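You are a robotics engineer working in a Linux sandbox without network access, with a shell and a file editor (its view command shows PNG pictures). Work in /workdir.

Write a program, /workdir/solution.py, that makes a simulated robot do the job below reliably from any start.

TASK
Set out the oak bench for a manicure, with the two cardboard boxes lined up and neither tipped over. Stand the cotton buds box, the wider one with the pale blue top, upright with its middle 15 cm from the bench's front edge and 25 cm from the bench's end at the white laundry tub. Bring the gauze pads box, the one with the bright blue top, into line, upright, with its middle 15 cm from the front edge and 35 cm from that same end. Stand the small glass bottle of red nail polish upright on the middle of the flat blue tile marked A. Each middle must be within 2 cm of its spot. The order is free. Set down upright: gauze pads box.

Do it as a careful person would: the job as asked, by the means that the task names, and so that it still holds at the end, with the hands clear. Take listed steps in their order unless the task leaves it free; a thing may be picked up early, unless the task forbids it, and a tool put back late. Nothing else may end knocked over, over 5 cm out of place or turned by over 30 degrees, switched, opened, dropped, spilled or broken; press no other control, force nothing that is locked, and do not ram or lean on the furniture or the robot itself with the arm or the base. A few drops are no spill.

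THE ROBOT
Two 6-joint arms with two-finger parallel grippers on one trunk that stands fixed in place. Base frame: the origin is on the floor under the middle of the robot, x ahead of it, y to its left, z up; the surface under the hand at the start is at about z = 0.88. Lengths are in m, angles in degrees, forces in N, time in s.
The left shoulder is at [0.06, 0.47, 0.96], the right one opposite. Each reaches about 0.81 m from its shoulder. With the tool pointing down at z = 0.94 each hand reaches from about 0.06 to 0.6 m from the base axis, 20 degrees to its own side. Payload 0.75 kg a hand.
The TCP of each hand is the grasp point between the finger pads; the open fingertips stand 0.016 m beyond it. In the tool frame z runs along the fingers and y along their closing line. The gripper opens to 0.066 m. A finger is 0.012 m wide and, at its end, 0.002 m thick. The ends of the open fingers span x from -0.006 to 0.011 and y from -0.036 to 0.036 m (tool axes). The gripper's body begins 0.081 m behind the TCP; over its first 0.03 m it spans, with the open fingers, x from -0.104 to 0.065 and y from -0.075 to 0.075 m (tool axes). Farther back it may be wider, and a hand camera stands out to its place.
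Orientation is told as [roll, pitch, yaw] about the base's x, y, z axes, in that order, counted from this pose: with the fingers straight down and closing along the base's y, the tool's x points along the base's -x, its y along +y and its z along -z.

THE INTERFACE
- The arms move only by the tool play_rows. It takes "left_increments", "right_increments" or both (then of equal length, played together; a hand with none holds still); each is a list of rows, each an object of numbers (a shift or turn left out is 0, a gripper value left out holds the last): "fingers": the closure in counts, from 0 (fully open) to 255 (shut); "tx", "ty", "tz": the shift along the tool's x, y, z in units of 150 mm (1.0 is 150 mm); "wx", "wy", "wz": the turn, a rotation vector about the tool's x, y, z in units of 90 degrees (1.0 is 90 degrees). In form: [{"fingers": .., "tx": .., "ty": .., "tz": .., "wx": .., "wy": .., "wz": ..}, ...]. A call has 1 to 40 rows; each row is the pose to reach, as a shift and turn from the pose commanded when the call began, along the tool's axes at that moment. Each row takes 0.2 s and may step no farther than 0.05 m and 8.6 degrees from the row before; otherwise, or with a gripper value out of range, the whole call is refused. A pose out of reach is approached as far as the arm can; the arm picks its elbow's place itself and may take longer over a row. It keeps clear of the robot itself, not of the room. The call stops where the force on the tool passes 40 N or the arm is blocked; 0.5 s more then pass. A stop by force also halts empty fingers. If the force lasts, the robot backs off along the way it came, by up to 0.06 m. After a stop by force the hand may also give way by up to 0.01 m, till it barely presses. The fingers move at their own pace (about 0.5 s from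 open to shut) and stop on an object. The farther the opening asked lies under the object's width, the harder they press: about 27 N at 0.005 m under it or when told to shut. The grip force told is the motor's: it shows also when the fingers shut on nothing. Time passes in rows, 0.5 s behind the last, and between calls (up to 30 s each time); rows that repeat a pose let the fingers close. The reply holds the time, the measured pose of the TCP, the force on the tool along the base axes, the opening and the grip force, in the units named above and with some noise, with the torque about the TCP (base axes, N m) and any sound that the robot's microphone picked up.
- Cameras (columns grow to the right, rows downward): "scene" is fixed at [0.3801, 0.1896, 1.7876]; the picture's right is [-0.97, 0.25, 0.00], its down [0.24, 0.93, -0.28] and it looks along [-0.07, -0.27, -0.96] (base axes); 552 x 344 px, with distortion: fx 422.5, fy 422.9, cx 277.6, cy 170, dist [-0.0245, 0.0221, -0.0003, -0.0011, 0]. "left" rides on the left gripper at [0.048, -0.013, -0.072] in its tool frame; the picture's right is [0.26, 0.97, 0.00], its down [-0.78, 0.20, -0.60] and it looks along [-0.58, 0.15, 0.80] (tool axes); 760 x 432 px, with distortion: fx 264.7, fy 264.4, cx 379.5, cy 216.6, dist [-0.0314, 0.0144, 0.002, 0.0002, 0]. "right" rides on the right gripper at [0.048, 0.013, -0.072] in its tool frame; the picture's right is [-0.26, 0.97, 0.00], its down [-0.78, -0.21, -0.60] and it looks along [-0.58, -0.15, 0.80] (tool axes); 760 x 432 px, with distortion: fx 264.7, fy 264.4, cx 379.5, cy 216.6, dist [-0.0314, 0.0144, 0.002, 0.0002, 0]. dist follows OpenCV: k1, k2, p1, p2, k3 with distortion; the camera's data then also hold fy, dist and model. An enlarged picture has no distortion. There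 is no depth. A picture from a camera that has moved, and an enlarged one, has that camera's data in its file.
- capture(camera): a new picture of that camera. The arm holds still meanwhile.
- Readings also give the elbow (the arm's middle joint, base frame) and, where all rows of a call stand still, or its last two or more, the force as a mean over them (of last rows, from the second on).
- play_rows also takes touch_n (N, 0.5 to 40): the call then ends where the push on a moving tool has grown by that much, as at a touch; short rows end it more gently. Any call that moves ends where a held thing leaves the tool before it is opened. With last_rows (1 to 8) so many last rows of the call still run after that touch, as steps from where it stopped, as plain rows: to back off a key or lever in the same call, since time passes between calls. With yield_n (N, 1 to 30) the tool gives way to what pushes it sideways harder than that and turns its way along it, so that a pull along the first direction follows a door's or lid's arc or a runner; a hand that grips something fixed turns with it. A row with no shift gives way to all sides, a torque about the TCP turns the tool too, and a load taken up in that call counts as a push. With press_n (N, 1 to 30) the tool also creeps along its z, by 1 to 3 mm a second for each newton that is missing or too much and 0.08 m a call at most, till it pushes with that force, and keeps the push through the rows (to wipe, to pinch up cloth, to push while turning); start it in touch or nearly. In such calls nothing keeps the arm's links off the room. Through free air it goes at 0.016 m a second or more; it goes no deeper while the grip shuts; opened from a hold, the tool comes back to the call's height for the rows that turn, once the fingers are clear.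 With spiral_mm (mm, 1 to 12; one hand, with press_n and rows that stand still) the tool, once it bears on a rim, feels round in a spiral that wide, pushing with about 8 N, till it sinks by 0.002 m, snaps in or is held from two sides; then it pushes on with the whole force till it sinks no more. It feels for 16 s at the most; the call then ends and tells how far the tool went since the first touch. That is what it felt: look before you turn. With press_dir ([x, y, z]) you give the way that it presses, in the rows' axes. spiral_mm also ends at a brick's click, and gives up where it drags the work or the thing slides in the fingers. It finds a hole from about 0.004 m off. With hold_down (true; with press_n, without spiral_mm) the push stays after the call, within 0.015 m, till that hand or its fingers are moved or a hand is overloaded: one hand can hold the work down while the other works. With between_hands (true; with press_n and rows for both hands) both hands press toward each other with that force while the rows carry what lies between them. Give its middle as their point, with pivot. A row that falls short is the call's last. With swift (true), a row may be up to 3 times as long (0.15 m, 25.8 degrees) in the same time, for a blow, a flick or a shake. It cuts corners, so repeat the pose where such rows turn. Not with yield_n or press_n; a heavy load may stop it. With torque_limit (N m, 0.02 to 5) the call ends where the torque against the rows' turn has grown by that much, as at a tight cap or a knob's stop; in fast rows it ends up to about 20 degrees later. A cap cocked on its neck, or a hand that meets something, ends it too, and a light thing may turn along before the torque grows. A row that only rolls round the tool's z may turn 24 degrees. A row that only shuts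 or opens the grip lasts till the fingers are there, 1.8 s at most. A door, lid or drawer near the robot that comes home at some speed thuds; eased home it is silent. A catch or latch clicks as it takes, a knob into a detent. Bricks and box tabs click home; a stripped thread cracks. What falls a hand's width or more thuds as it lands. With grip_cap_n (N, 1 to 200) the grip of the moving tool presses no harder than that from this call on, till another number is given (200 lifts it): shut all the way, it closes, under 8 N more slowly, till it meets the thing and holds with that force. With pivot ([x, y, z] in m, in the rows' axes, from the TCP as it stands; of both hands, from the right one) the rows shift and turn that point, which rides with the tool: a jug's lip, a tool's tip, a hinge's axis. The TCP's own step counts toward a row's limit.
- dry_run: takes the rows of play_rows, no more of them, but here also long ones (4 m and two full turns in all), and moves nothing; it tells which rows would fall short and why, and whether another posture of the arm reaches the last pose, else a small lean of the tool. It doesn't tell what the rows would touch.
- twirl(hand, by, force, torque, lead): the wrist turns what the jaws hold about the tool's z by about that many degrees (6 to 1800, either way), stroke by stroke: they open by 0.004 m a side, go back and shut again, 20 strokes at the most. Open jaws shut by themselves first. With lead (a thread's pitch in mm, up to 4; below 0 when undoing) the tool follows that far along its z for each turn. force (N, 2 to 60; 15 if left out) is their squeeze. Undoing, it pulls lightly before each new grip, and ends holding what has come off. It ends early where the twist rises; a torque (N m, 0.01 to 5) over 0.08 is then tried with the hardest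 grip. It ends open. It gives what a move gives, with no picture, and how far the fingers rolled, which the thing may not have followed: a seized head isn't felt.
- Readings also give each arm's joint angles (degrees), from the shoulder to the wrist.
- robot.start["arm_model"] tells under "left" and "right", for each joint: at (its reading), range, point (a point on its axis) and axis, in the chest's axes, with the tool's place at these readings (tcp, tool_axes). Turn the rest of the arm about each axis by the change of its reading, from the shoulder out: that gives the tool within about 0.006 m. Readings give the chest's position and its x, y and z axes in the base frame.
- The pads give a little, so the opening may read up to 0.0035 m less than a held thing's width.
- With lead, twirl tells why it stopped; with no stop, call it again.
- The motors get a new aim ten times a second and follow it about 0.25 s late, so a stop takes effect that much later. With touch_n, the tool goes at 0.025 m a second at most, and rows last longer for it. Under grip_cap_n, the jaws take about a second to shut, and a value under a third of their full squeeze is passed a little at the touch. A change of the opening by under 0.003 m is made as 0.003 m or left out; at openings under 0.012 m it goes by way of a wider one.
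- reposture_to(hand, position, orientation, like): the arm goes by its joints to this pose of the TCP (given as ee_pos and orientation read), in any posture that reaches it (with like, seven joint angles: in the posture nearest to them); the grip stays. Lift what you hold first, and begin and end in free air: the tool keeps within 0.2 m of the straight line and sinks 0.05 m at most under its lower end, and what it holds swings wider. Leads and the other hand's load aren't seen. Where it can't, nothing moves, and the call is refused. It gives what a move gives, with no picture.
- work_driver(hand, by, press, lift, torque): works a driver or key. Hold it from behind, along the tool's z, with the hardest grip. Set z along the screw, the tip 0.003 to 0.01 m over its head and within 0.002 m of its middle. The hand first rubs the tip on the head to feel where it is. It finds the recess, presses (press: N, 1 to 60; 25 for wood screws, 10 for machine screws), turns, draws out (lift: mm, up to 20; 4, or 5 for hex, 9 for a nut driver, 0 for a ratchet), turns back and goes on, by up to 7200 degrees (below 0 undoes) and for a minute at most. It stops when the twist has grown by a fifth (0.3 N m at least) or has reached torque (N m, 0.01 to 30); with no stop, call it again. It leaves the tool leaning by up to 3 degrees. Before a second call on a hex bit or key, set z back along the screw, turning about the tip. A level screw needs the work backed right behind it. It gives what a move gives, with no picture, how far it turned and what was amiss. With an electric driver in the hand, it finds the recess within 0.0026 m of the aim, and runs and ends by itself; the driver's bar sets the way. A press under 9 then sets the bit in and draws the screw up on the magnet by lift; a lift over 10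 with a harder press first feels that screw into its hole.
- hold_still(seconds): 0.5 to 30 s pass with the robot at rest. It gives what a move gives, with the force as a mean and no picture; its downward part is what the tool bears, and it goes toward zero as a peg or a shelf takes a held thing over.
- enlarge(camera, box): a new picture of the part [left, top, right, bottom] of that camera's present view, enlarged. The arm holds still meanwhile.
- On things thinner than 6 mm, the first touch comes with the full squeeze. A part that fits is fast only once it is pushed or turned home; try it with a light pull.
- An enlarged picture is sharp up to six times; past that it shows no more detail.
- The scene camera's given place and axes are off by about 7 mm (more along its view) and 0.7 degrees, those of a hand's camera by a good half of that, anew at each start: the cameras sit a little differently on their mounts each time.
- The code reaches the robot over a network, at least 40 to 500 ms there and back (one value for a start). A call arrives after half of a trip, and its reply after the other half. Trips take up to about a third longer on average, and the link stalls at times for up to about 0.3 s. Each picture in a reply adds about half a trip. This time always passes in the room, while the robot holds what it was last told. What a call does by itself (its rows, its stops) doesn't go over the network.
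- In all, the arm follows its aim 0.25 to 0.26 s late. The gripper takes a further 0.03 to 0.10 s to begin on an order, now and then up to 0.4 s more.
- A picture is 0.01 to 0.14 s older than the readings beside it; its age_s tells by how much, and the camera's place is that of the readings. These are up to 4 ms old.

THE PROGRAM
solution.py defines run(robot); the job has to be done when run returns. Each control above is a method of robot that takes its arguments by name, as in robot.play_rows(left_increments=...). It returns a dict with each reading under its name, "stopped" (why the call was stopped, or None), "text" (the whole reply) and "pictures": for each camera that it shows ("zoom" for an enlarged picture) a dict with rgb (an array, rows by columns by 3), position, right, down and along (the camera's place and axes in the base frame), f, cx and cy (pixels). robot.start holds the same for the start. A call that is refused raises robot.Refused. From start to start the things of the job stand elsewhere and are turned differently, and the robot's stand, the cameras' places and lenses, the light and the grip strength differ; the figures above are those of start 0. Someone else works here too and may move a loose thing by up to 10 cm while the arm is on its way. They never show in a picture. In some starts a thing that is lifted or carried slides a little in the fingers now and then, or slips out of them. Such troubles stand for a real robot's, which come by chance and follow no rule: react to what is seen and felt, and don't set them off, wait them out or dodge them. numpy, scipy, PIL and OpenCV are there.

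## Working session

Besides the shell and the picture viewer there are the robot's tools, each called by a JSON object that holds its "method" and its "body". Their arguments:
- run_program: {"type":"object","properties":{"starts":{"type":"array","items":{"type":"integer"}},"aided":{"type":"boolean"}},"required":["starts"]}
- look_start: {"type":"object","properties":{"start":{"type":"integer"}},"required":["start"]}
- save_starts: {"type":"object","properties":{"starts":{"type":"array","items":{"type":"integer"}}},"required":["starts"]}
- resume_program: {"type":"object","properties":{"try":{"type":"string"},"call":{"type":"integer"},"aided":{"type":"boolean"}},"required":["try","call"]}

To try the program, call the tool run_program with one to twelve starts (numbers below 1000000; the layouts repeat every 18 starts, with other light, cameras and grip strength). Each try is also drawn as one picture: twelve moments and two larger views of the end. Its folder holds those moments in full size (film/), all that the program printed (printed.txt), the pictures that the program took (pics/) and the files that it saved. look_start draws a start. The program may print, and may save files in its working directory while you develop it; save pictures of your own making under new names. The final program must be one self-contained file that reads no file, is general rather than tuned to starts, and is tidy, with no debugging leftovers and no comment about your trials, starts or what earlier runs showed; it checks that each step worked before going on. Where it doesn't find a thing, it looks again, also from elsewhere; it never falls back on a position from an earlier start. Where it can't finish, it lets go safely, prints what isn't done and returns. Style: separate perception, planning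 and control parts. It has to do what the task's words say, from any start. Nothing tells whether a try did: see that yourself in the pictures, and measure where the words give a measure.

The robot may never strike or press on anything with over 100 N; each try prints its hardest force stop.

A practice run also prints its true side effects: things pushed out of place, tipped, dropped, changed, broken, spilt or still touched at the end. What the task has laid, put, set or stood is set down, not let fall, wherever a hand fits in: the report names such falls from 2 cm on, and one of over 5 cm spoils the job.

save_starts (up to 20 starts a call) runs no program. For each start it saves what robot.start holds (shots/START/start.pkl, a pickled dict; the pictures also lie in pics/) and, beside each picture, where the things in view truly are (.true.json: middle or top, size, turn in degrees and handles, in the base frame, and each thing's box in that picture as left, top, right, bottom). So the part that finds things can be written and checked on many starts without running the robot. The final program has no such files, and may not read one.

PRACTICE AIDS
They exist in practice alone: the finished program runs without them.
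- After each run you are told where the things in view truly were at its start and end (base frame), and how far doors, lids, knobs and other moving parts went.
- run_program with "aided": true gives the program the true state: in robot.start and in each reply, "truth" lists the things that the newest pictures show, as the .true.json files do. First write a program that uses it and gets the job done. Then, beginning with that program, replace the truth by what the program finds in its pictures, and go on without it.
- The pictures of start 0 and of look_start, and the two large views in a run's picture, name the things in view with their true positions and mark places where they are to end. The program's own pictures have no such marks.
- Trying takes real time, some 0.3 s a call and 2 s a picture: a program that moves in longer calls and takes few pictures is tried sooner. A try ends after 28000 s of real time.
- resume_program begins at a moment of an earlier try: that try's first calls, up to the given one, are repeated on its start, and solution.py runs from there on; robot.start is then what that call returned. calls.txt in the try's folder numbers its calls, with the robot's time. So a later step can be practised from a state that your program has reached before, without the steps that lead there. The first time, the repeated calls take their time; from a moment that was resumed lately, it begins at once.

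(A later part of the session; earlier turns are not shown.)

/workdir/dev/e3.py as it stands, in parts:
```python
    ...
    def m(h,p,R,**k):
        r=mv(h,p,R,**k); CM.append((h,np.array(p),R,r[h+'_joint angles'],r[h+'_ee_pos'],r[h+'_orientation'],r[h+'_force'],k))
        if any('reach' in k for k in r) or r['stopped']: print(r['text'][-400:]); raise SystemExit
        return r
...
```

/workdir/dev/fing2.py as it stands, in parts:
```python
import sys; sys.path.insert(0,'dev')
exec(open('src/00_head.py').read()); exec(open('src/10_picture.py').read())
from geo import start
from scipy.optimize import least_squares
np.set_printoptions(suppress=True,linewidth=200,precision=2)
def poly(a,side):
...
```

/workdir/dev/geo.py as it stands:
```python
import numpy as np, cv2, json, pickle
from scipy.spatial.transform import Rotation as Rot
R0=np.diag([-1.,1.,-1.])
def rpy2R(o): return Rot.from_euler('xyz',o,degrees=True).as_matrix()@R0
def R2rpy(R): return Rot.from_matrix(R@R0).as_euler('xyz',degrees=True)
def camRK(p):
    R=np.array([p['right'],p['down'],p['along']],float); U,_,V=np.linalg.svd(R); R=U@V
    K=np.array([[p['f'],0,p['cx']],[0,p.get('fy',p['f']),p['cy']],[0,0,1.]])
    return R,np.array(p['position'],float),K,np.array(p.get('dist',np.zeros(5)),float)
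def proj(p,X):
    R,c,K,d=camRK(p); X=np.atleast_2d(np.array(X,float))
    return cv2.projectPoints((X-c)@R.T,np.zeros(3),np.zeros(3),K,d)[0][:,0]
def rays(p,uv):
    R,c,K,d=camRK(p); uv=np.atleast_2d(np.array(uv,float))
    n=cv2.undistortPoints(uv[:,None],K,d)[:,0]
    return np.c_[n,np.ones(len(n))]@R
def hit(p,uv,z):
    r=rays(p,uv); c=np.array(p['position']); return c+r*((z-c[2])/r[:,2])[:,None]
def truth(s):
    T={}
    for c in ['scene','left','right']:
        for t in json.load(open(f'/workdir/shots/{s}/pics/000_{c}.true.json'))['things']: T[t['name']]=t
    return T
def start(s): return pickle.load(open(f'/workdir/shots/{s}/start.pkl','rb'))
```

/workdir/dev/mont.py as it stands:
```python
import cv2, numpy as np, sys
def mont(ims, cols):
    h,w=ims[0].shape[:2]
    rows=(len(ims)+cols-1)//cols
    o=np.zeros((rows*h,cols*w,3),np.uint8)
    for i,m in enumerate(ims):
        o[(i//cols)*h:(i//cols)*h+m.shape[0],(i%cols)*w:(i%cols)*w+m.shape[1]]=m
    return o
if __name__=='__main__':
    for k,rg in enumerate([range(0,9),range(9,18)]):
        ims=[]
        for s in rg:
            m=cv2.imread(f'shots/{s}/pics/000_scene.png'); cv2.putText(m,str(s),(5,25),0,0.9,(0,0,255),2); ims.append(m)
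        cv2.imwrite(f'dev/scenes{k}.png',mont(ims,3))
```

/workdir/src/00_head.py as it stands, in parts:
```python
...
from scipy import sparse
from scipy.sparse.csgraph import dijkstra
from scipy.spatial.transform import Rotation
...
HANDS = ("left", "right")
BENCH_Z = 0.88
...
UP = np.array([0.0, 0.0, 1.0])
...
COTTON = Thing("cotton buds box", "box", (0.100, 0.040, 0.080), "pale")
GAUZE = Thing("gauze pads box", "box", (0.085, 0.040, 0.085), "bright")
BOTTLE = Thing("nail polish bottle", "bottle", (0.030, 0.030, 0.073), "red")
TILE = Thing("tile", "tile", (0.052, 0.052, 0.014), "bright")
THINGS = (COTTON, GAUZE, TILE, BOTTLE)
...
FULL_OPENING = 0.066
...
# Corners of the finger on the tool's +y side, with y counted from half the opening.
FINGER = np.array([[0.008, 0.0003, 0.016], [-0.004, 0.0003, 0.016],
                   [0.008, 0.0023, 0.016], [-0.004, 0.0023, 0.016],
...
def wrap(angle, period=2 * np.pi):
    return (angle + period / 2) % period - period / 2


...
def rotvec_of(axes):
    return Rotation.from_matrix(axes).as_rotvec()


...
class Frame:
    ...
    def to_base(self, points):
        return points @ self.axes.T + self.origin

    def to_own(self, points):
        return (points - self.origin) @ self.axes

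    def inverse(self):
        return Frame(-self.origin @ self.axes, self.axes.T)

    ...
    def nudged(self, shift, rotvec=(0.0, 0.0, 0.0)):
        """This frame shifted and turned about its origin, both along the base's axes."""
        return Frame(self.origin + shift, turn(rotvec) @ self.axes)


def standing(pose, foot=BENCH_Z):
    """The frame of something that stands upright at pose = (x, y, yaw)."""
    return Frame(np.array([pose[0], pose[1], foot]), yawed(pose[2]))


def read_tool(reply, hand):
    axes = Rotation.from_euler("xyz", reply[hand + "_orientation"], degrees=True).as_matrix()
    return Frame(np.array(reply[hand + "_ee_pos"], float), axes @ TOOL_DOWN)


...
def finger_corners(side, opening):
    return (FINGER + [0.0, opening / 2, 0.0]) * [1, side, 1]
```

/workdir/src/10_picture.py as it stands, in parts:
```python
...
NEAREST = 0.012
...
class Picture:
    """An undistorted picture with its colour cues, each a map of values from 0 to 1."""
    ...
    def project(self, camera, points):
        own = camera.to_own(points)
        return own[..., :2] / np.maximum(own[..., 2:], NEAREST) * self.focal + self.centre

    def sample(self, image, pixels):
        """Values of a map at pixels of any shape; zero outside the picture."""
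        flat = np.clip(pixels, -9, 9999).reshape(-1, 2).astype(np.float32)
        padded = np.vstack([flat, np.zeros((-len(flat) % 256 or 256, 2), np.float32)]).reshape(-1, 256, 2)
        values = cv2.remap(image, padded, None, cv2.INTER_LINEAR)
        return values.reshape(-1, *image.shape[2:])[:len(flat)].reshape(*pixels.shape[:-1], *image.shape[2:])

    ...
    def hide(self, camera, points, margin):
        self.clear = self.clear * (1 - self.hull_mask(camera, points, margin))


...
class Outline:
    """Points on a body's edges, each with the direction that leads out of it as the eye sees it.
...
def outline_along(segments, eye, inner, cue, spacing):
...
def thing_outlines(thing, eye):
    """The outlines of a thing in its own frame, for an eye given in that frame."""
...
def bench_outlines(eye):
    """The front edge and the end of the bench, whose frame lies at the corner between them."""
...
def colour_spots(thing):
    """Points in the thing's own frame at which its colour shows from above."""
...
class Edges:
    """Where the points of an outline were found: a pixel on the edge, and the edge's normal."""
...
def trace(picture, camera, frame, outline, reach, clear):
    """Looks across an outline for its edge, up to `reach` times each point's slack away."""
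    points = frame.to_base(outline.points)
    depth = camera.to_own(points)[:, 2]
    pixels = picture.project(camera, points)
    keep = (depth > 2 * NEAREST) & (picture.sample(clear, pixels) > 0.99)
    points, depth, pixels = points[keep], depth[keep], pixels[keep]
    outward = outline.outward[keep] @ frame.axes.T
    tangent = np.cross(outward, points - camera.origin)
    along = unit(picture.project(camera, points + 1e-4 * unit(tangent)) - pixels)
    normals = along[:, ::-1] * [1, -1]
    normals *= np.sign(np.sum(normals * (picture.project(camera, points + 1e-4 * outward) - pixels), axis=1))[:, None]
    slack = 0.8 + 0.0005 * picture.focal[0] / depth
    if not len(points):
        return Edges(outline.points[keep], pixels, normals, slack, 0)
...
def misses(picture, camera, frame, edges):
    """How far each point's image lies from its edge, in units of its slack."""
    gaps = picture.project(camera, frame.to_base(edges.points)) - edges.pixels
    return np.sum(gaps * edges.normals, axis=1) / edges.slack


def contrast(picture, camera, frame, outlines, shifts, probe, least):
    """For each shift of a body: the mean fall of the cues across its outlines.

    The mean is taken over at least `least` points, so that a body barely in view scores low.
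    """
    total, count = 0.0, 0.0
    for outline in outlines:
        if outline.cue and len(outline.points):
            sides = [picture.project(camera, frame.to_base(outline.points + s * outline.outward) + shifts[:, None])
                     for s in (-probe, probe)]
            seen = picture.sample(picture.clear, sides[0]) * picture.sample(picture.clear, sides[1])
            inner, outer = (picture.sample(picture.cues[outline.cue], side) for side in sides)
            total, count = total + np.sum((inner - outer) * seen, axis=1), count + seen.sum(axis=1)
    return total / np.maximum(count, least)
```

```bash
cd /workdir; python3 - <<'E'
import re
s=open('src/00_head.py').read()
i=s.index('FINGER = np.array'); j=s.index('\n\n\n# ---',i)
s=s[:i]+'''FINGER = np.array([[0.0172, 0.0222, -0.030], [0.0080, 0.0023, 0.016], [0.0080, 0.0003, 0.016],
                   [-0.0020, 0.0003, 0.016], [-0.0202, 0.0052, -0.036], [-0.0020, 0.0023, 0.016],
                   [-0.0180, 0.0222, -0.030], [0.0230, 0.0052, -0.036],
                   [0.0240, 0.0070, -0.055], [0.0240, 0.0240, -0.055],
                   [0.0200, 0.0070, -0.075], [0.0200, 0.0240, -0.075],
                   [-0.0200, 0.0070, -0.075], [-0.0200, 0.0240, -0.075]])
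# Blocks of the hand behind the fingers, as (least corner, greatest corner) in the tool frame.
HAND_BLOCKS = np.array([[[-0.020, -0.075, -0.103], [0.020, 0.075, -0.075]],
                        [[0.020, -0.022, -0.105], [0.065, 0.022, -0.068]],
                        [[-0.104, -0.024, -0.145], [-0.040, 0.024, -0.088]],
                        [[-0.035, -0.032, -0.230], [0.035, 0.032, -0.100]]])
WRIST_Z = -0.2'''+s[j:]
s+='''

def block_corners(block):
    return np.array(list(itertools.product(*block.T)))
'''
open('src/00_head.py','w').write(s)
s=open('src/10_picture.py').read()
s=s.replace('''            sides = [picture.project(camera, frame.to_base(outline.points + s * outline.outward) + shifts[:, None])
                     for s in (-probe, probe)]
''','''            points = frame.to_base(outline.points)
            pixel = np.linalg.norm(points - camera.origin, axis=1, keepdims=True) / picture.focal[0]
            step = outline.outward @ frame.axes.T * np.maximum(probe, 2.5 * pixel)
            sides = [picture.project(camera, side + shifts[:, None]) for side in (points - step, points + step)]
''')
s=s.replace('''        return own[..., :2] / np.maximum(own[..., 2:], NEAREST) * self.focal + self.centre
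''','''        return own[..., :2] / np.maximum(own[..., 2:], 1e-4) * self.focal + self.centre
''')
s+='''

def lattice(*axes):
    return np.stack(np.meshgrid(*axes, indexing="ij"), axis=-1).reshape(-1, len(axes))


def span(half, step):
    return np.arange(-round(half / step), round(half / step) + 1) * step


def foot_height(thing, place, tile):
    """The bottle stands on the tile where it is over it; all else stands on the bench."""
    on_tile = thing is BOTTLE and tile is not None and np.linalg.norm(place[:2] - tile[:2]) < 0.028
    return BENCH_Z + TILE.size[2] * on_tile


def best_pose(picture, camera, thing, foot, middle, shifts, yaws):
    """The (score, pose) among shifts from `middle` and yaws that suits the picture best."""
    shifts = np.column_stack([shifts, np.zeros(len(shifts))])
    best = (-np.inf, None)
    for yaw in yaws:
        frame = standing([*middle, yaw], foot)
        outlines = [Outline(o.points[::2], o.outward[::2], o.cue)
                    for o in thing_outlines(thing, frame.to_own(camera.origin))]
        least = 0.5 * sum(len(o.points) for o in outlines if o.cue)
        spots = picture.project(camera, frame.to_base(colour_spots(thing)) + shifts[:, None])
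        seen = picture.sample(picture.clear, spots)
        colour = (picture.sample(picture.cues[thing.colour], spots) * seen).sum(axis=1) / np.maximum(seen.sum(axis=1), 4)
        scores = np.minimum(colour, 0.8) * (0.2 + contrast(picture, camera, frame, outlines, shifts, 0.004, least))
        k = scores.argmax()
        best = max(best, (scores[k], np.array([*(middle + shifts[k, :2]), yaw])), key=lambda found: found[0])
    return best


def likely_poses(picture, camera, thing, tile, region):
    """Poses within region = (x0, y0, x1, y1) at which the thing may be standing, best first."""
    cell = 0.004
    xs, ys = np.arange(region[0], region[2], cell), np.arange(region[1], region[3], cell)
    cells = lattice(xs, ys, [BENCH_Z + colour_spots(thing)[0, 2]]).reshape(len(xs), len(ys), 3)
    pixels = picture.project(camera, cells)
    coloured = picture.sample(picture.cues[thing.colour] * picture.clear, pixels) > 0.5
    patches = cv2.morphologyEx(coloured.astype(np.uint8), cv2.MORPH_CLOSE, np.ones((3, 3), np.uint8))
    count, labels, stats, _ = cv2.connectedComponentsWithStats(patches)
    smallest = {"box": 40, "tile": 25, "bottle": 4}[thing.shape]
    period = {"box": np.pi, "tile": np.pi / 2, "bottle": 0.01}[thing.shape]
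    found = []
    for label in sorted(range(1, count), key=lambda k: -stats[k, cv2.CC_STAT_AREA])[:5]:
        if stats[label, cv2.CC_STAT_AREA] < smallest:
            break
        patch = (labels == label).astype(np.uint8)
        middle = cells[patch > 0][:, :2].mean(axis=0)
        places = cells[cv2.dilate(patch, np.ones((7, 7), np.uint8)) > 0][:, :2]
        places = places[np.argsort(np.linalg.norm(places - middle, axis=1))[:1500]]
        foot = foot_height(thing, middle, tile)
        _, pose = best_pose(picture, camera, thing, foot, middle, places - middle, np.arange(0, period, np.radians(10)))
        foot = foot_height(thing, pose, tile)
        yaws = pose[2] + span(min(np.radians(7.5), period / 4), np.radians(2.5))
        found.append(best_pose(picture, camera, thing, foot, pose[:2], lattice(*[span(0.012, 0.002)] * 2), yaws))
    return [pose for score, pose in sorted(found, key=lambda f: -f[0]) if score > 0.22]


def likely_bench(picture, camera, pose, edge, play, twist):
    """The bench pose near `pose` at which its front edge (0) or its end (1) shows best, or None."""
    best = (0.4, None)
    for yaw in pose[2] + span(twist, np.radians(0.5)):
        frame = standing([pose[0], pose[1], yaw])
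        outline = bench_outlines(frame.to_own(camera.origin))[edge]
        shifts = np.outer(span(play, 0.003), frame.axes[:, edge])
        scores = contrast(picture, camera, frame, [outline], shifts, 0.004, 16)
        k = scores.argmax()
        if scores[k] > best[0]:
            best = (scores[k], np.array([*(pose[:2] + shifts[k, :2]), yaw]))
    return best[1]


def locate_hand_camera(picture, tool):
    """The hand camera's frame in the tool frame, from where it sees the open fingertips, or None."""
    camera, own = tool.inverse() @ picture.given, standing([0, 0, 0], 0)
    outlines = []
    for side in (-1, 1):
        a, b, c, d, e = tip = finger_corners(side, FULL_OPENING)[:5]
        segments = [(b + 0.08 * (a - b), b + 0.5 * (a - b)), (c, d), (d + 0.08 * (e - d), d + 0.5 * (e - d))]
        outlines.append(outline_along(segments, camera.origin, tip.mean(axis=0), "dark", 0.002))
    shifts = lattice(*[span(0.016, 0.002)] * 3)
    camera = camera.nudged(-shifts[contrast(picture, camera, own, outlines, shifts, 0.0015, 10).argmax()])
    for reach in (3, 2, 1.5):
        edges = [trace(picture, camera, own, outline, reach, picture.clear) for outline in outlines]
        if any(len(e.points) < 0.6 * len(o.points) for e, o in zip(edges, outlines)):
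            return None

        def residuals(shift):
            return np.concatenate([misses(picture, camera.nudged(shift), own, e) for e in edges])

        fit = least_squares(residuals, np.zeros(3), loss="cauchy", f_scale=0.3, x_scale=0.001)
        camera = camera.nudged(fit.x)
    return camera if np.median(np.abs(fit.fun)) < 0.3 else None
'''
open('src/10_picture.py','w').write(s)
s=open('src/00_head.py').read()
s=s.replace("from scipy.sparse.csgraph","from scipy.optimize import least_squares\nfrom scipy.sparse.csgraph")
open('src/00_head.py','w').write(s)
E
cat > src/20_survey.py <<'E'


# ---------------------------------------------------------------------------------------------
# Perception: one estimate of the bench, the things and the errors of cameras and hands
# ---------------------------------------------------------------------------------------------

BENCH = "bench"
DEGREE = np.radians(1.0)
UNKNOWN = np.diag([0.2, 0.2, 1.0]) ** 2
WORK_REGION = (0.15, -0.65, 0.78, 0.60)
HAND_ERROR = np.diag([0.006] * 3 + [2.5 * DEGREE] * 3) ** 2


@dataclass(eq=False)
class View:
    """A picture, the camera that took it and, for a hand's camera, the tool's reading."""
    picture: Picture
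    source: str
    tool: Frame = None


@dataclass(eq=False)
class Sighting:
    body: object
    foot: float
    pose: np.ndarray
    edges: list
    part: object


class Survey:
    """A Kalman filter whose measurements are the edges found in pictures."""

    def __init__(self, scene_picture):
        along = scene_picture.given.axes[:, 2]
        scene = block_diag(0.007 ** 2 * np.eye(3) + 0.012 ** 2 * np.outer(along, along),
                           (0.6 * DEGREE) ** 2 * np.eye(3))
        blocks = {"scene": scene, "left": HAND_ERROR, "right": HAND_ERROR,
                  BENCH: np.diag([0.2, 0.3, 0.1]) ** 2, **{thing: UNKNOWN for thing in THINGS}}
        ends = np.cumsum([len(block) for block in blocks.values()])
        self.at = {key: slice(end - len(blocks[key]), end) for key, end in zip(blocks, ends)}
        self.cov = block_diag(*blocks.values())
        self.mean = np.zeros(len(self.cov))
        self.mean[self.at[BENCH]] = [0.24, -0.45, 0.0]
        self.known = set()
        self.mounts = {}
        self.last_tools = {}

    def pose(self, body):
        return self.mean[self.at[body]].copy() if body in self.known or body == BENCH else None

    def frame(self, body):
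        pose = self.pose(body)
        return standing(pose, foot_height(body, pose, self.pose(TILE)))

    def true_tool(self, hand, tool, state=None):
        """Where a tool that reads `tool` truly is."""
        error = (self.mean if state is None else state)[self.at[hand]]
        return tool.nudged(error[:3], error[3:])

    def camera(self, view, state):
        if view.source in HANDS:
            return self.true_tool(view.source, view.tool, state) @ self.mounts[view.source]
        error = state[self.at["scene"]]
        return view.picture.given.nudged(error[:3], error[3:])

    def forget(self, thing):
        self.known.discard(thing)
        self.cov = self._loosened(self.cov, thing)

    def _loosened(self, cov, thing):
        cov, at = cov.copy(), self.at[thing]
        cov[at, :] = cov[:, at] = 0.0
        cov[at, at] = UNKNOWN
        return cov

    def _drift(self, hand, tool):
        """A hand's error changes with its posture, the more the farther it has gone."""
        last = self.last_tools.get(hand, tool)
        gone = np.linalg.norm(tool.origin - last.origin) + 0.2 * np.linalg.norm(rotvec_of(tool.axes @ last.axes.T))
        kept, at = np.exp(-(gone + 0.004) / 0.8), self.at[hand]
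        self.mean[at] *= kept
        self.cov[at, :] *= kept
        self.cov[:, at] *= kept
        self.cov[at, at] += (1 - kept ** 2) * HAND_ERROR
        self.last_tools[hand] = tool

    def _misses(self, view, state, sighting):
        camera, frame = self.camera(view, state), standing(state[self.at[sighting.body]], sighting.foot)
        return np.concatenate([misses(view.picture, camera, frame, edges) for edges in sighting.edges])

    def _solve(self, view, mean, cov, sightings, state, robust=True):
        """The most likely (state, covariance, cost), given a prior and some sightings."""
        prior = np.linalg.inv(cov)
        indices = np.arange(len(mean))
        for _ in range(4):
            information, gradient = prior.copy(), prior @ (state - mean)
            cost = (state - mean) @ gradient
            for sighting in sightings:
                used = np.concatenate([indices[self.at[view.source]], indices[self.at[sighting.body]]])
                miss = self._misses(view, state, sighting)
                slopes = np.column_stack([self._misses(view, state + 1e-6 * (indices == k), sighting) - miss
                                          for k in used]) / 1e-6
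                weights = (1 / (1 + (miss / 0.7) ** 2) if robust else np.ones(len(miss))) / 3
                information[np.ix_(used, used)] += slopes.T @ (slopes * weights[:, None])
                gradient[used] += slopes.T @ (weights * miss)
                cost += weights @ miss ** 2
            state = state - np.linalg.solve(information, gradient)
        return state, np.linalg.inv(information), cost

    def _sight(self, view, body, pose, part, outlines_for, clear):
        """Fits one body on its own, starting at `pose`. Returns its sighting if its edges show."""
        picture, at = view.picture, self.at[body]
        foot = foot_height(body, pose, self.pose(TILE))
        mean, cov = self.mean.copy(), self._loosened(self.cov, body)
        mean[at] = pose
        state = mean
        for reach in (5, 3, 2):
            camera, frame = self.camera(view, state), standing(state[at], foot)
            outlines = [o for o in outlines_for(frame.to_own(camera.origin)) if o.cue or reach < 5]
            edges = [trace(picture, camera, frame, outline, reach, clear) for outline in outlines]
            sighting = Sighting(body, foot, pose, edges, part)
            if sum(len(e.points) for e in edges) < 10:
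                return None
            state, _, _ = self._solve(view, mean, cov, [sighting], state)
        camera, frame = self.camera(view, state), standing(state[at], foot)
        fitting = [np.abs(misses(picture, camera, frame, e)) < 1.0 for e in edges]
        cued = [k for k, outline in enumerate(outlines) if outline.cue]
        support = sum(fitting[k].sum() for k in cued)
        in_view = sum(edges[k].in_view for k in cued)
        whole = 30 if body == BENCH else sum(len(outlines[k].points) for k in cued)
        if support < 0.6 * in_view or support < 0.4 * whole:
            return None
        edges = [Edges(e.points[ok], e.pixels[ok], e.normals[ok], e.slack[ok], e.in_view)
                 for e, ok in zip(edges, fitting)]
        return Sighting(body, foot, state[at], edges, part)

    def _sight_thing(self, view, thing):
        camera, old = self.camera(view, self.mean), self.pose(thing)
        region = WORK_REGION if old is None else (*(old[:2] - 0.2), *(old[:2] + 0.2))
        for pose in likely_poses(view.picture, camera, thing, self.pose(TILE), region)[:3]:
            if old is not None:
                period = {"box": np.pi, "tile": np.pi / 2, "bottle": 1e-6}[thing.shape]
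                pose[2] = old[2] + wrap(pose[2] - old[2], period)
            sighting = self._sight(view, thing, pose, thing, lambda eye: thing_outlines(thing, eye), view.picture.clear)
            if sighting:
                return sighting
        return None

    def _sight_bench(self, view, edge, pose):
        part = (BENCH, edge)
        play = 0.05 if part in self.known else (0.14, 0.3)[edge]
        twist = (6 if view.source in HANDS or (BENCH, 0) not in self.known and edge == 0 else 1.5) * DEGREE
        pose = likely_bench(view.picture, self.camera(view, self.mean), pose, edge, play, twist)
        if pose is None:
            return None
        return self._sight(view, BENCH, pose, part, lambda eye: bench_outlines(eye)[edge:edge + 1], view.picture.clear)

    def take_in(self, view, things=THINGS, bench=True):
        """Updates the estimate with a picture. Returns the things and bench edges seen in it."""
        if view.source in HANDS:
            self._drift(view.source, view.tool)
        sightings = [self._sight_thing(view, thing) for thing in things]
        if bench:
            front = self._sight_bench(view, 0, self.pose(BENCH))
            start = self.pose(BENCH) if front is None or (BENCH, 1) in self.known else front.pose
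            sightings += [front, self._sight_bench(view, 1, start)]
        sightings = [sighting for sighting in sightings if sighting]
        self._absorb(view, sightings)
        return {sighting.part for sighting in sightings}

    def _absorb(self, view, sightings):
        """Solves for all sightings together, dropping old places that no longer fit."""
        def solve(loose, used):
            mean, cov = self.mean.copy(), self.cov
            for sighting in loose:
                mean[self.at[sighting.body]] = sighting.pose
                cov = self._loosened(cov, sighting.body)
            return self._solve(view, mean, cov, used, mean, robust=False)

        loose = [s for s in sightings if s.body != BENCH and (s.body not in self.known or view.source == "scene")]
        best = solve(loose, sightings)
        while best[2] > 25:
            trials = [(solve(loose, [t for t in sightings if t is not s]) if s.body == BENCH
                       else solve(loose + [s], sightings), s) for s in sightings if s not in loose]
            trial, culprit = min(trials, key=lambda t: t[0][2], default=(best, None))
            if trial[2] > best[2] - 25:
                break
            best = trial
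            if culprit.body == BENCH:
                sightings.remove(culprit)
            else:
                loose.append(culprit)
        self.mean, self.cov, self.cost = best
        self.known.update(sighting.part for sighting in sightings)


def hand_view(survey, hand, data, reply):
    """A hand camera's picture, with the fingers masked out."""
    view = View(Picture(data), hand, read_tool(reply, hand))
    for side in (-1, 1):
        view.picture.hide(survey.mounts[hand], finger_corners(side, reply[hand + "_grip_width"]), 4)
    return view


def scene_view(survey, data, reply):
    """A picture of the scene camera, with the arms masked out."""
    view = View(Picture(data), "scene")
    camera = survey.camera(view, survey.mean)
    cube = lattice(*[[-0.045, 0.045]] * 3)
    margin = round(0.012 * view.picture.focal[0])
    for hand in HANDS:
        tool = read_tool(reply, hand)
        elbow, wrist = np.array(reply[hand + "_elbow"]), tool.to_base(UP * WRIST_Z)
        parts = [block_corners(block) for block in HAND_BLOCKS]
        parts += [finger_corners(side, reply[hand + "_grip_width"]) for side in (-1, 1)]
        for points in [tool.to_base(part) for part in parts] + [np.vstack([elbow + cube, wrist + cube])]:
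            view.picture.hide(camera, points, margin)
    return view
E
sed -i 's/^from scipy.optimize import least_squares/from scipy.linalg import block_diag\nfrom scipy.optimize import least_squares/' src/00_head.py
cat > dev/lib.py <<'E'
import sys,glob,pickle,time,json; sys.path.insert(0,'/workdir/dev')
for _f in sorted(glob.glob('/workdir/src/[0-8]*.py')): exec(compile(open(_f).read(),_f,'exec'))
from geo import start,truth
from mont import mont
np.set_printoptions(suppress=True,linewidth=200,precision=1)
NAMES={COTTON:'cotton buds box',GAUZE:'gauze pads box',BOTTLE:'nail polish bottle',TILE:'bath letter tile'}
def corner(s):
    s%=18
    return np.array([.26 if s in(11,16) else .21,{2:-.51,3:-.51,9:-.51,17:-.51,7:-.41,11:-.41,12:-.41,8:-.36,16:-.31}.get(s,-.46),0])
def tposes(s):
    T=truth(s%18); o={t:np.array([*T[n]['centre'][:2],np.radians(T[n]['yaw'])]) for t,n in NAMES.items()}; o[BENCH]=corner(s); return o
def draw(S,view,seen=None):
    P=view.picture; m=np.clip(P.rgb[...,::-1]*(.55+.45*P.clear[...,None]),0,255).astype(np.uint8).copy(); cam=S.camera(view,S.mean)
    for b in (*THINGS,BENCH):
        if S.pose(b) is None: continue
        F=S.frame(b); eye=F.to_own(cam.origin)
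        for k,o in enumerate(bench_outlines(eye) if b==BENCH else thing_outlines(b,eye)):
            ok=seen is None or ((b,k) if b==BENCH else b) in seen
            for u in P.project(cam,F.to_base(o.points)):
                if np.abs(u).max()<2000: cv2.circle(m,(int(round(u[0])),int(round(u[1]))),1,(0,200,0) if ok else (255,0,255),-1)
    o=np.zeros((432,760,3),np.uint8); o[:min(432,m.shape[0]),:min(760,m.shape[1])]=m[:432,:760]; return o
def short(seen): return ''.join(sorted((('F','E')[b[1]] if isinstance(b,tuple) else {COTTON:'c',GAUZE:'g',TILE:'t',BOTTLE:'b'}[b]) for b in seen))
def pin(S,s):
    for b,p in tposes(s).items():
        S.mean[S.at[b]]=p; S.cov=S._loosened(S.cov,b); S.cov[S.at[b],S.at[b]]=np.diag([.0004,.0004,.005])**2; S.known.add(b)
    S.known|={(BENCH,0),(BENCH,1)}
E
cat > dev/a1.py <<'E'
exec(open('dev/lib.py').read())
ims=[]
for s in (5,22,27):
    L=pickle.load(open(f'runs/006_start{s}/log.pkl','rb')); d=L[0][1]
    S=Survey(Picture(d['pictures']['scene']))
    for h in HANDS: S.mounts[h]=locate_hand_camera(Picture(d['pictures'][h]),read_tool(d,h))
    last=d
    for tag,r in L:
        last={**last,**r}
        for c,p in r['pictures'].items():
            if c not in HANDS: continue
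            pin(S,s); S.mean[S.at[c]]=0; S.cov[S.at[c],:]=0; S.cov[:,S.at[c]]=0; S.cov[S.at[c],S.at[c]]=HAND_ERROR*2
            t=time.time(); v=hand_view(S,c,p,last); seen=S.take_in(v); e=S.mean[S.at[c]]; sd=np.sqrt(np.diag(S.cov))[S.at[c]]
            print(s,c[0],tag[:5].ljust(5),short(seen).ljust(6),e[:3]*1000,np.degrees(e[3:]),'sd',sd[:3].max().round(4)*1000,np.degrees(sd[3:].max()).round(1),'cost %.0f t %.1f'%(S.cost,time.time()-t),np.delete(last[c+'_joint angles'],2).round().astype(int))
            if s==27: ims.append(draw(S,v,seen))
cv2.imwrite('dev/t.png',mont([ims[i] for i in (0,2,3,5,7,9,11,14)],2))
E
python3 dev/a1.py
```

```text
5 r start EFbc   [0.6 0.3 0.9] [0.5 1.1 0.5] sd 1.5 0.3 cost 13 t 0.3 [ 49   3  73   0 104  49]
5 l start Fcg    [ 5.6 -0.2  2. ] [-0.1 -0.2  1.4] sd 2.2 0.6 cost 10 t 0.3 [60 15 67  0 98 60]
5 r park  E      [ 0.   1.4 -0.2] [1.  0.1 0.4] sd 7.5 3.1 cost 1 t 0.1 [ 13 -23 102   0 102  13]
5 r b45   bt     [-3.4 -4.6  0.3] [ 0.6 -0.9 -0.3] sd 2.4 0.9 cost 18 t 0.2 [ 34   5 104   0  28   0]
5 r b45   bt     [-3.3 -3.3  2.6] [-0.7 -2.1 -0.3] sd 2.1 1.2 cost 20 t 0.2 [ 34  13 102  -1  21   1]
5 r b45   bt     [ 0.1 -4.   2.1] [-0.6 -0.9 -0.1] sd 1.6 1.6 cost 24 t 0.1 [34 21 98 -1 18  1]
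5 r b25   bt     [-2.1 -1.8  1.1] [ 0.6 -0.4  0.3] sd 2.4 1.0 cost 7 t 0.1 [34 18 75  0 63  0]
5 r b25   bt     [-1.1 -2.4 -0.5] [ 1.  -1.2  0.8] sd 1.7 0.9 cost 17 t 0.1 [34 23 77  0 56  0]
5 r b25   b      [-1.8 -2.9  5.2] [-0.3  0.4 -0.3] sd 2.4 3.4 cost 2 t 0.2 [34 28 78  0 50  0]
5 r line  Fbcgt  [ 1.1 -1.1  1.3] [ 0.6  0.7 -0. ] sd 0.9 0.2 cost 38 t 0.5 [ 41   7  93  16  68 -53]
5 r line  Fbcgt  [ 1.1 -1.6  2.1] [0.4 0.8 0.1] sd 0.8 0.2 cost 47 t 0.5 [ 44   9  89  15  69 -49]
5 l box   EFbcgt [ 0.5  1.  -0.9] [0.8 0.1 1. ] sd 0.8 0.2 cost 18 t 0.5 [ 28   0  93  18  78 -64]
5 l box   EFbcgt [ 0.   0.8 -0.6] [0.8 0.  0.7] sd 0.5 0.2 cost 10 t 0.5 [ 31   4  99  18  68 -64]
5 l box   EFbct  [0.7 0.6 1.1] [ 0.6 -0.   1.2] sd 0.9 0.2 cost 38 t 0.4 [ 45  24  61  14  82 -45]
5 l box   EFbc   [ 0.2 -0.4 -0.2] [ 0.4 -0.2  0.7] sd 0.6 0.2 cost 4 t 0.3 [ 47  26  66  14  73 -46]
22 r start EFbct  [1.  2.5 0.6] [-0.7 -1.7  0.9] sd 1.1 0.2 cost 14 t 0.4 [ 50   7  72   0 102  50]
22 l start cg     [ 0.3 -1.1  0. ] [-0.8  0.3  1.6] sd 1.3 0.4 cost 7 t 0.2 [52 20 66  0 95 52]
22 r park  E      [-0.  -2.2  0.3] [-1.6  0.1  0.6] sd 7.4 3.1 cost 1 t 0.1 [ 13 -23 103   0 102  13]
22 r b45   bt     [-2.8  0.8 -2.3] [-0.3 -3.2  2. ] sd 4.1000000000000005 1.2 cost 4 t 0.3 [ 34   5 103   0  28   0]
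22 r b45   bt     [-3.7  5.1  7.2] [-2.3 -1.   1.4] sd 2.7 1.1 cost 7 t 0.1 [ 34  13 102   0  22   0]
22 r b45   bt     [-4.6  4.7  4.3] [-2.  -1.6  1.2] sd 1.6 0.9 cost 6 t 0.1 [34 21 98  0 18  0]
22 r b25   bt     [-1.9  2.2  2.3] [-1.2 -2.2  1.2] sd 2.7 0.8 cost 5 t 0.1 [34 18 74  0 64  0]
22 r b25   bt     [-0.7  3.3 -0.1] [-1.2 -2.5  1.5] sd 1.1 0.5 cost 11 t 0.2 [34 23 76  0 56  0]
22 r b25   bt     [-0.3  4.   0.5] [-1.4 -2.2  1.7] sd 1.6 0.9 cost 7 t 0.2 [34 28 77  0 50  0]
22 r line  Fbcgt  [ 0.3  2.4 -0.8] [-0.6 -2.1  1.3] sd 0.7 0.2 cost 32 t 0.6 [ 41   8  93  16  69 -53]
22 r line  Fbct   [ 0.5  2.1 -0.2] [-0.6 -2.   1.4] sd 0.7 0.2 cost 32 t 0.6 [ 44   9  88  15  69 -49]
22 l box   EFbcg  [ 0.2 -0.2 -0.3] [0.6 0.7 1.4] sd 0.7 0.2 cost 8 t 0.4 [ 28   3  90  17  79 -64]
22 l box   EFbcg  [ 0.2 -0.3 -0.3] [0.6 0.8 1.4] sd 0.5 0.2 cost 7 t 0.4 [ 31   6  95  18  69 -64]
22 l box   EFbct  [ 0.  -0.3  0.7] [0.6 0.9 1.7] sd 0.9 0.2 cost 16 t 0.3 [ 42  24  61  15  83 -48]
22 l box   EFbct  [-0.3 -0.4 -0.3] [0.5 0.8 1.5] sd 0.6 0.2 cost 10 t 0.3 [ 44  27  66  15  74 -48]
27 r start EFbct  [ 4.   1.1 -0.1] [-3.3 -2.8 -0.6] sd 1.3 0.2 cost 16 t 0.3 [ 49   4  73   0 104  49]
27 l start Fcg    [4. 3. 0.] [ 2.2  0.3 -1.1] sd 1.2 0.4 cost 10 t 0.2 [62 24 60  0 97 61]
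27 r park  E      [ 0.  -5.3  1.8] [-4.3 -0.2 -0.6] sd 7.5 3.0 cost 3 t 0.1 [ 13 -23 102   0 102  13]
27 r b45   bt     [-6.5  4.3  1.8] [-2.5 -1.5  0.9] sd 2.6 0.8 cost 6 t 0.2 [ 31  -3 112   0  26   0]
27 r b45   b      [-5.3  6.9  4.7] [-2.3 -1.1  0.8] sd 4.1000000000000005 3.3 cost 4 t 0.2 [ 31   6 112   0  19   0]
27 r b45   bt     [-5.1  9.  -0.3] [-3.2 -1.3  2.3] sd 1.5 1.0 cost 12 t 0.1 [ 31  14 109   0  14   0]
27 r b25   bt     [-0.4  1.7  0.7] [-3.2 -1.8  0.2] sd 2.4 0.7 cost 7 t 0.1 [31 10 86  0 60  0]
27 r b25   bt     [-0.3  3.3 -1.7] [-3.3 -2.4  1.1] sd 1.0 0.6 cost 11 t 0.1 [31 15 89  0 52  0]
27 r b25   bt     [-1.5  4.3  1.7] [-4.1 -1.2  1.4] sd 1.6 1.0 cost 11 t 0.2 [31 20 90  0 45  0]
27 r line  Fcgt   [ 0.9 -0.1 -4.3] [-3.4 -2.5  0.9] sd 0.7 0.2 cost 32 t 0.6 [ 41   7  94  16  68 -53]
27 r line  Fcgt   [ 1.4  0.5 -4.6] [-3.2 -2.6  0.9] sd 0.7 0.2 cost 13 t 0.5 [ 44   9  89  15  69 -50]
27 l box   Fbcg   [ 1.7  2.4 -2. ] [ 2.1 -0.  -1.7] sd 0.8 0.2 cost 8 t 0.4 [ 41   6  87  15  76 -51]
27 l box   Fbcg   [ 1.2  2.7 -2.3] [ 2.1 -0.1 -1.9] sd 0.5 0.2 cost 6 t 0.4 [ 43   9  92  16  66 -51]
27 l box   EFbc   [ 1.7  2.9 -2.6] [ 2.2 -0.5 -1.4] sd 0.9 0.2 cost 5 t 0.2 [ 49  32  47  13  86 -40]
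27 l box   Fbc    [ 1.8  3.1 -2.9] [ 2.2 -0.4 -1.6] sd 0.6 0.3 cost 7 t 0.2 [ 50  35  52  13  78 -41]
```

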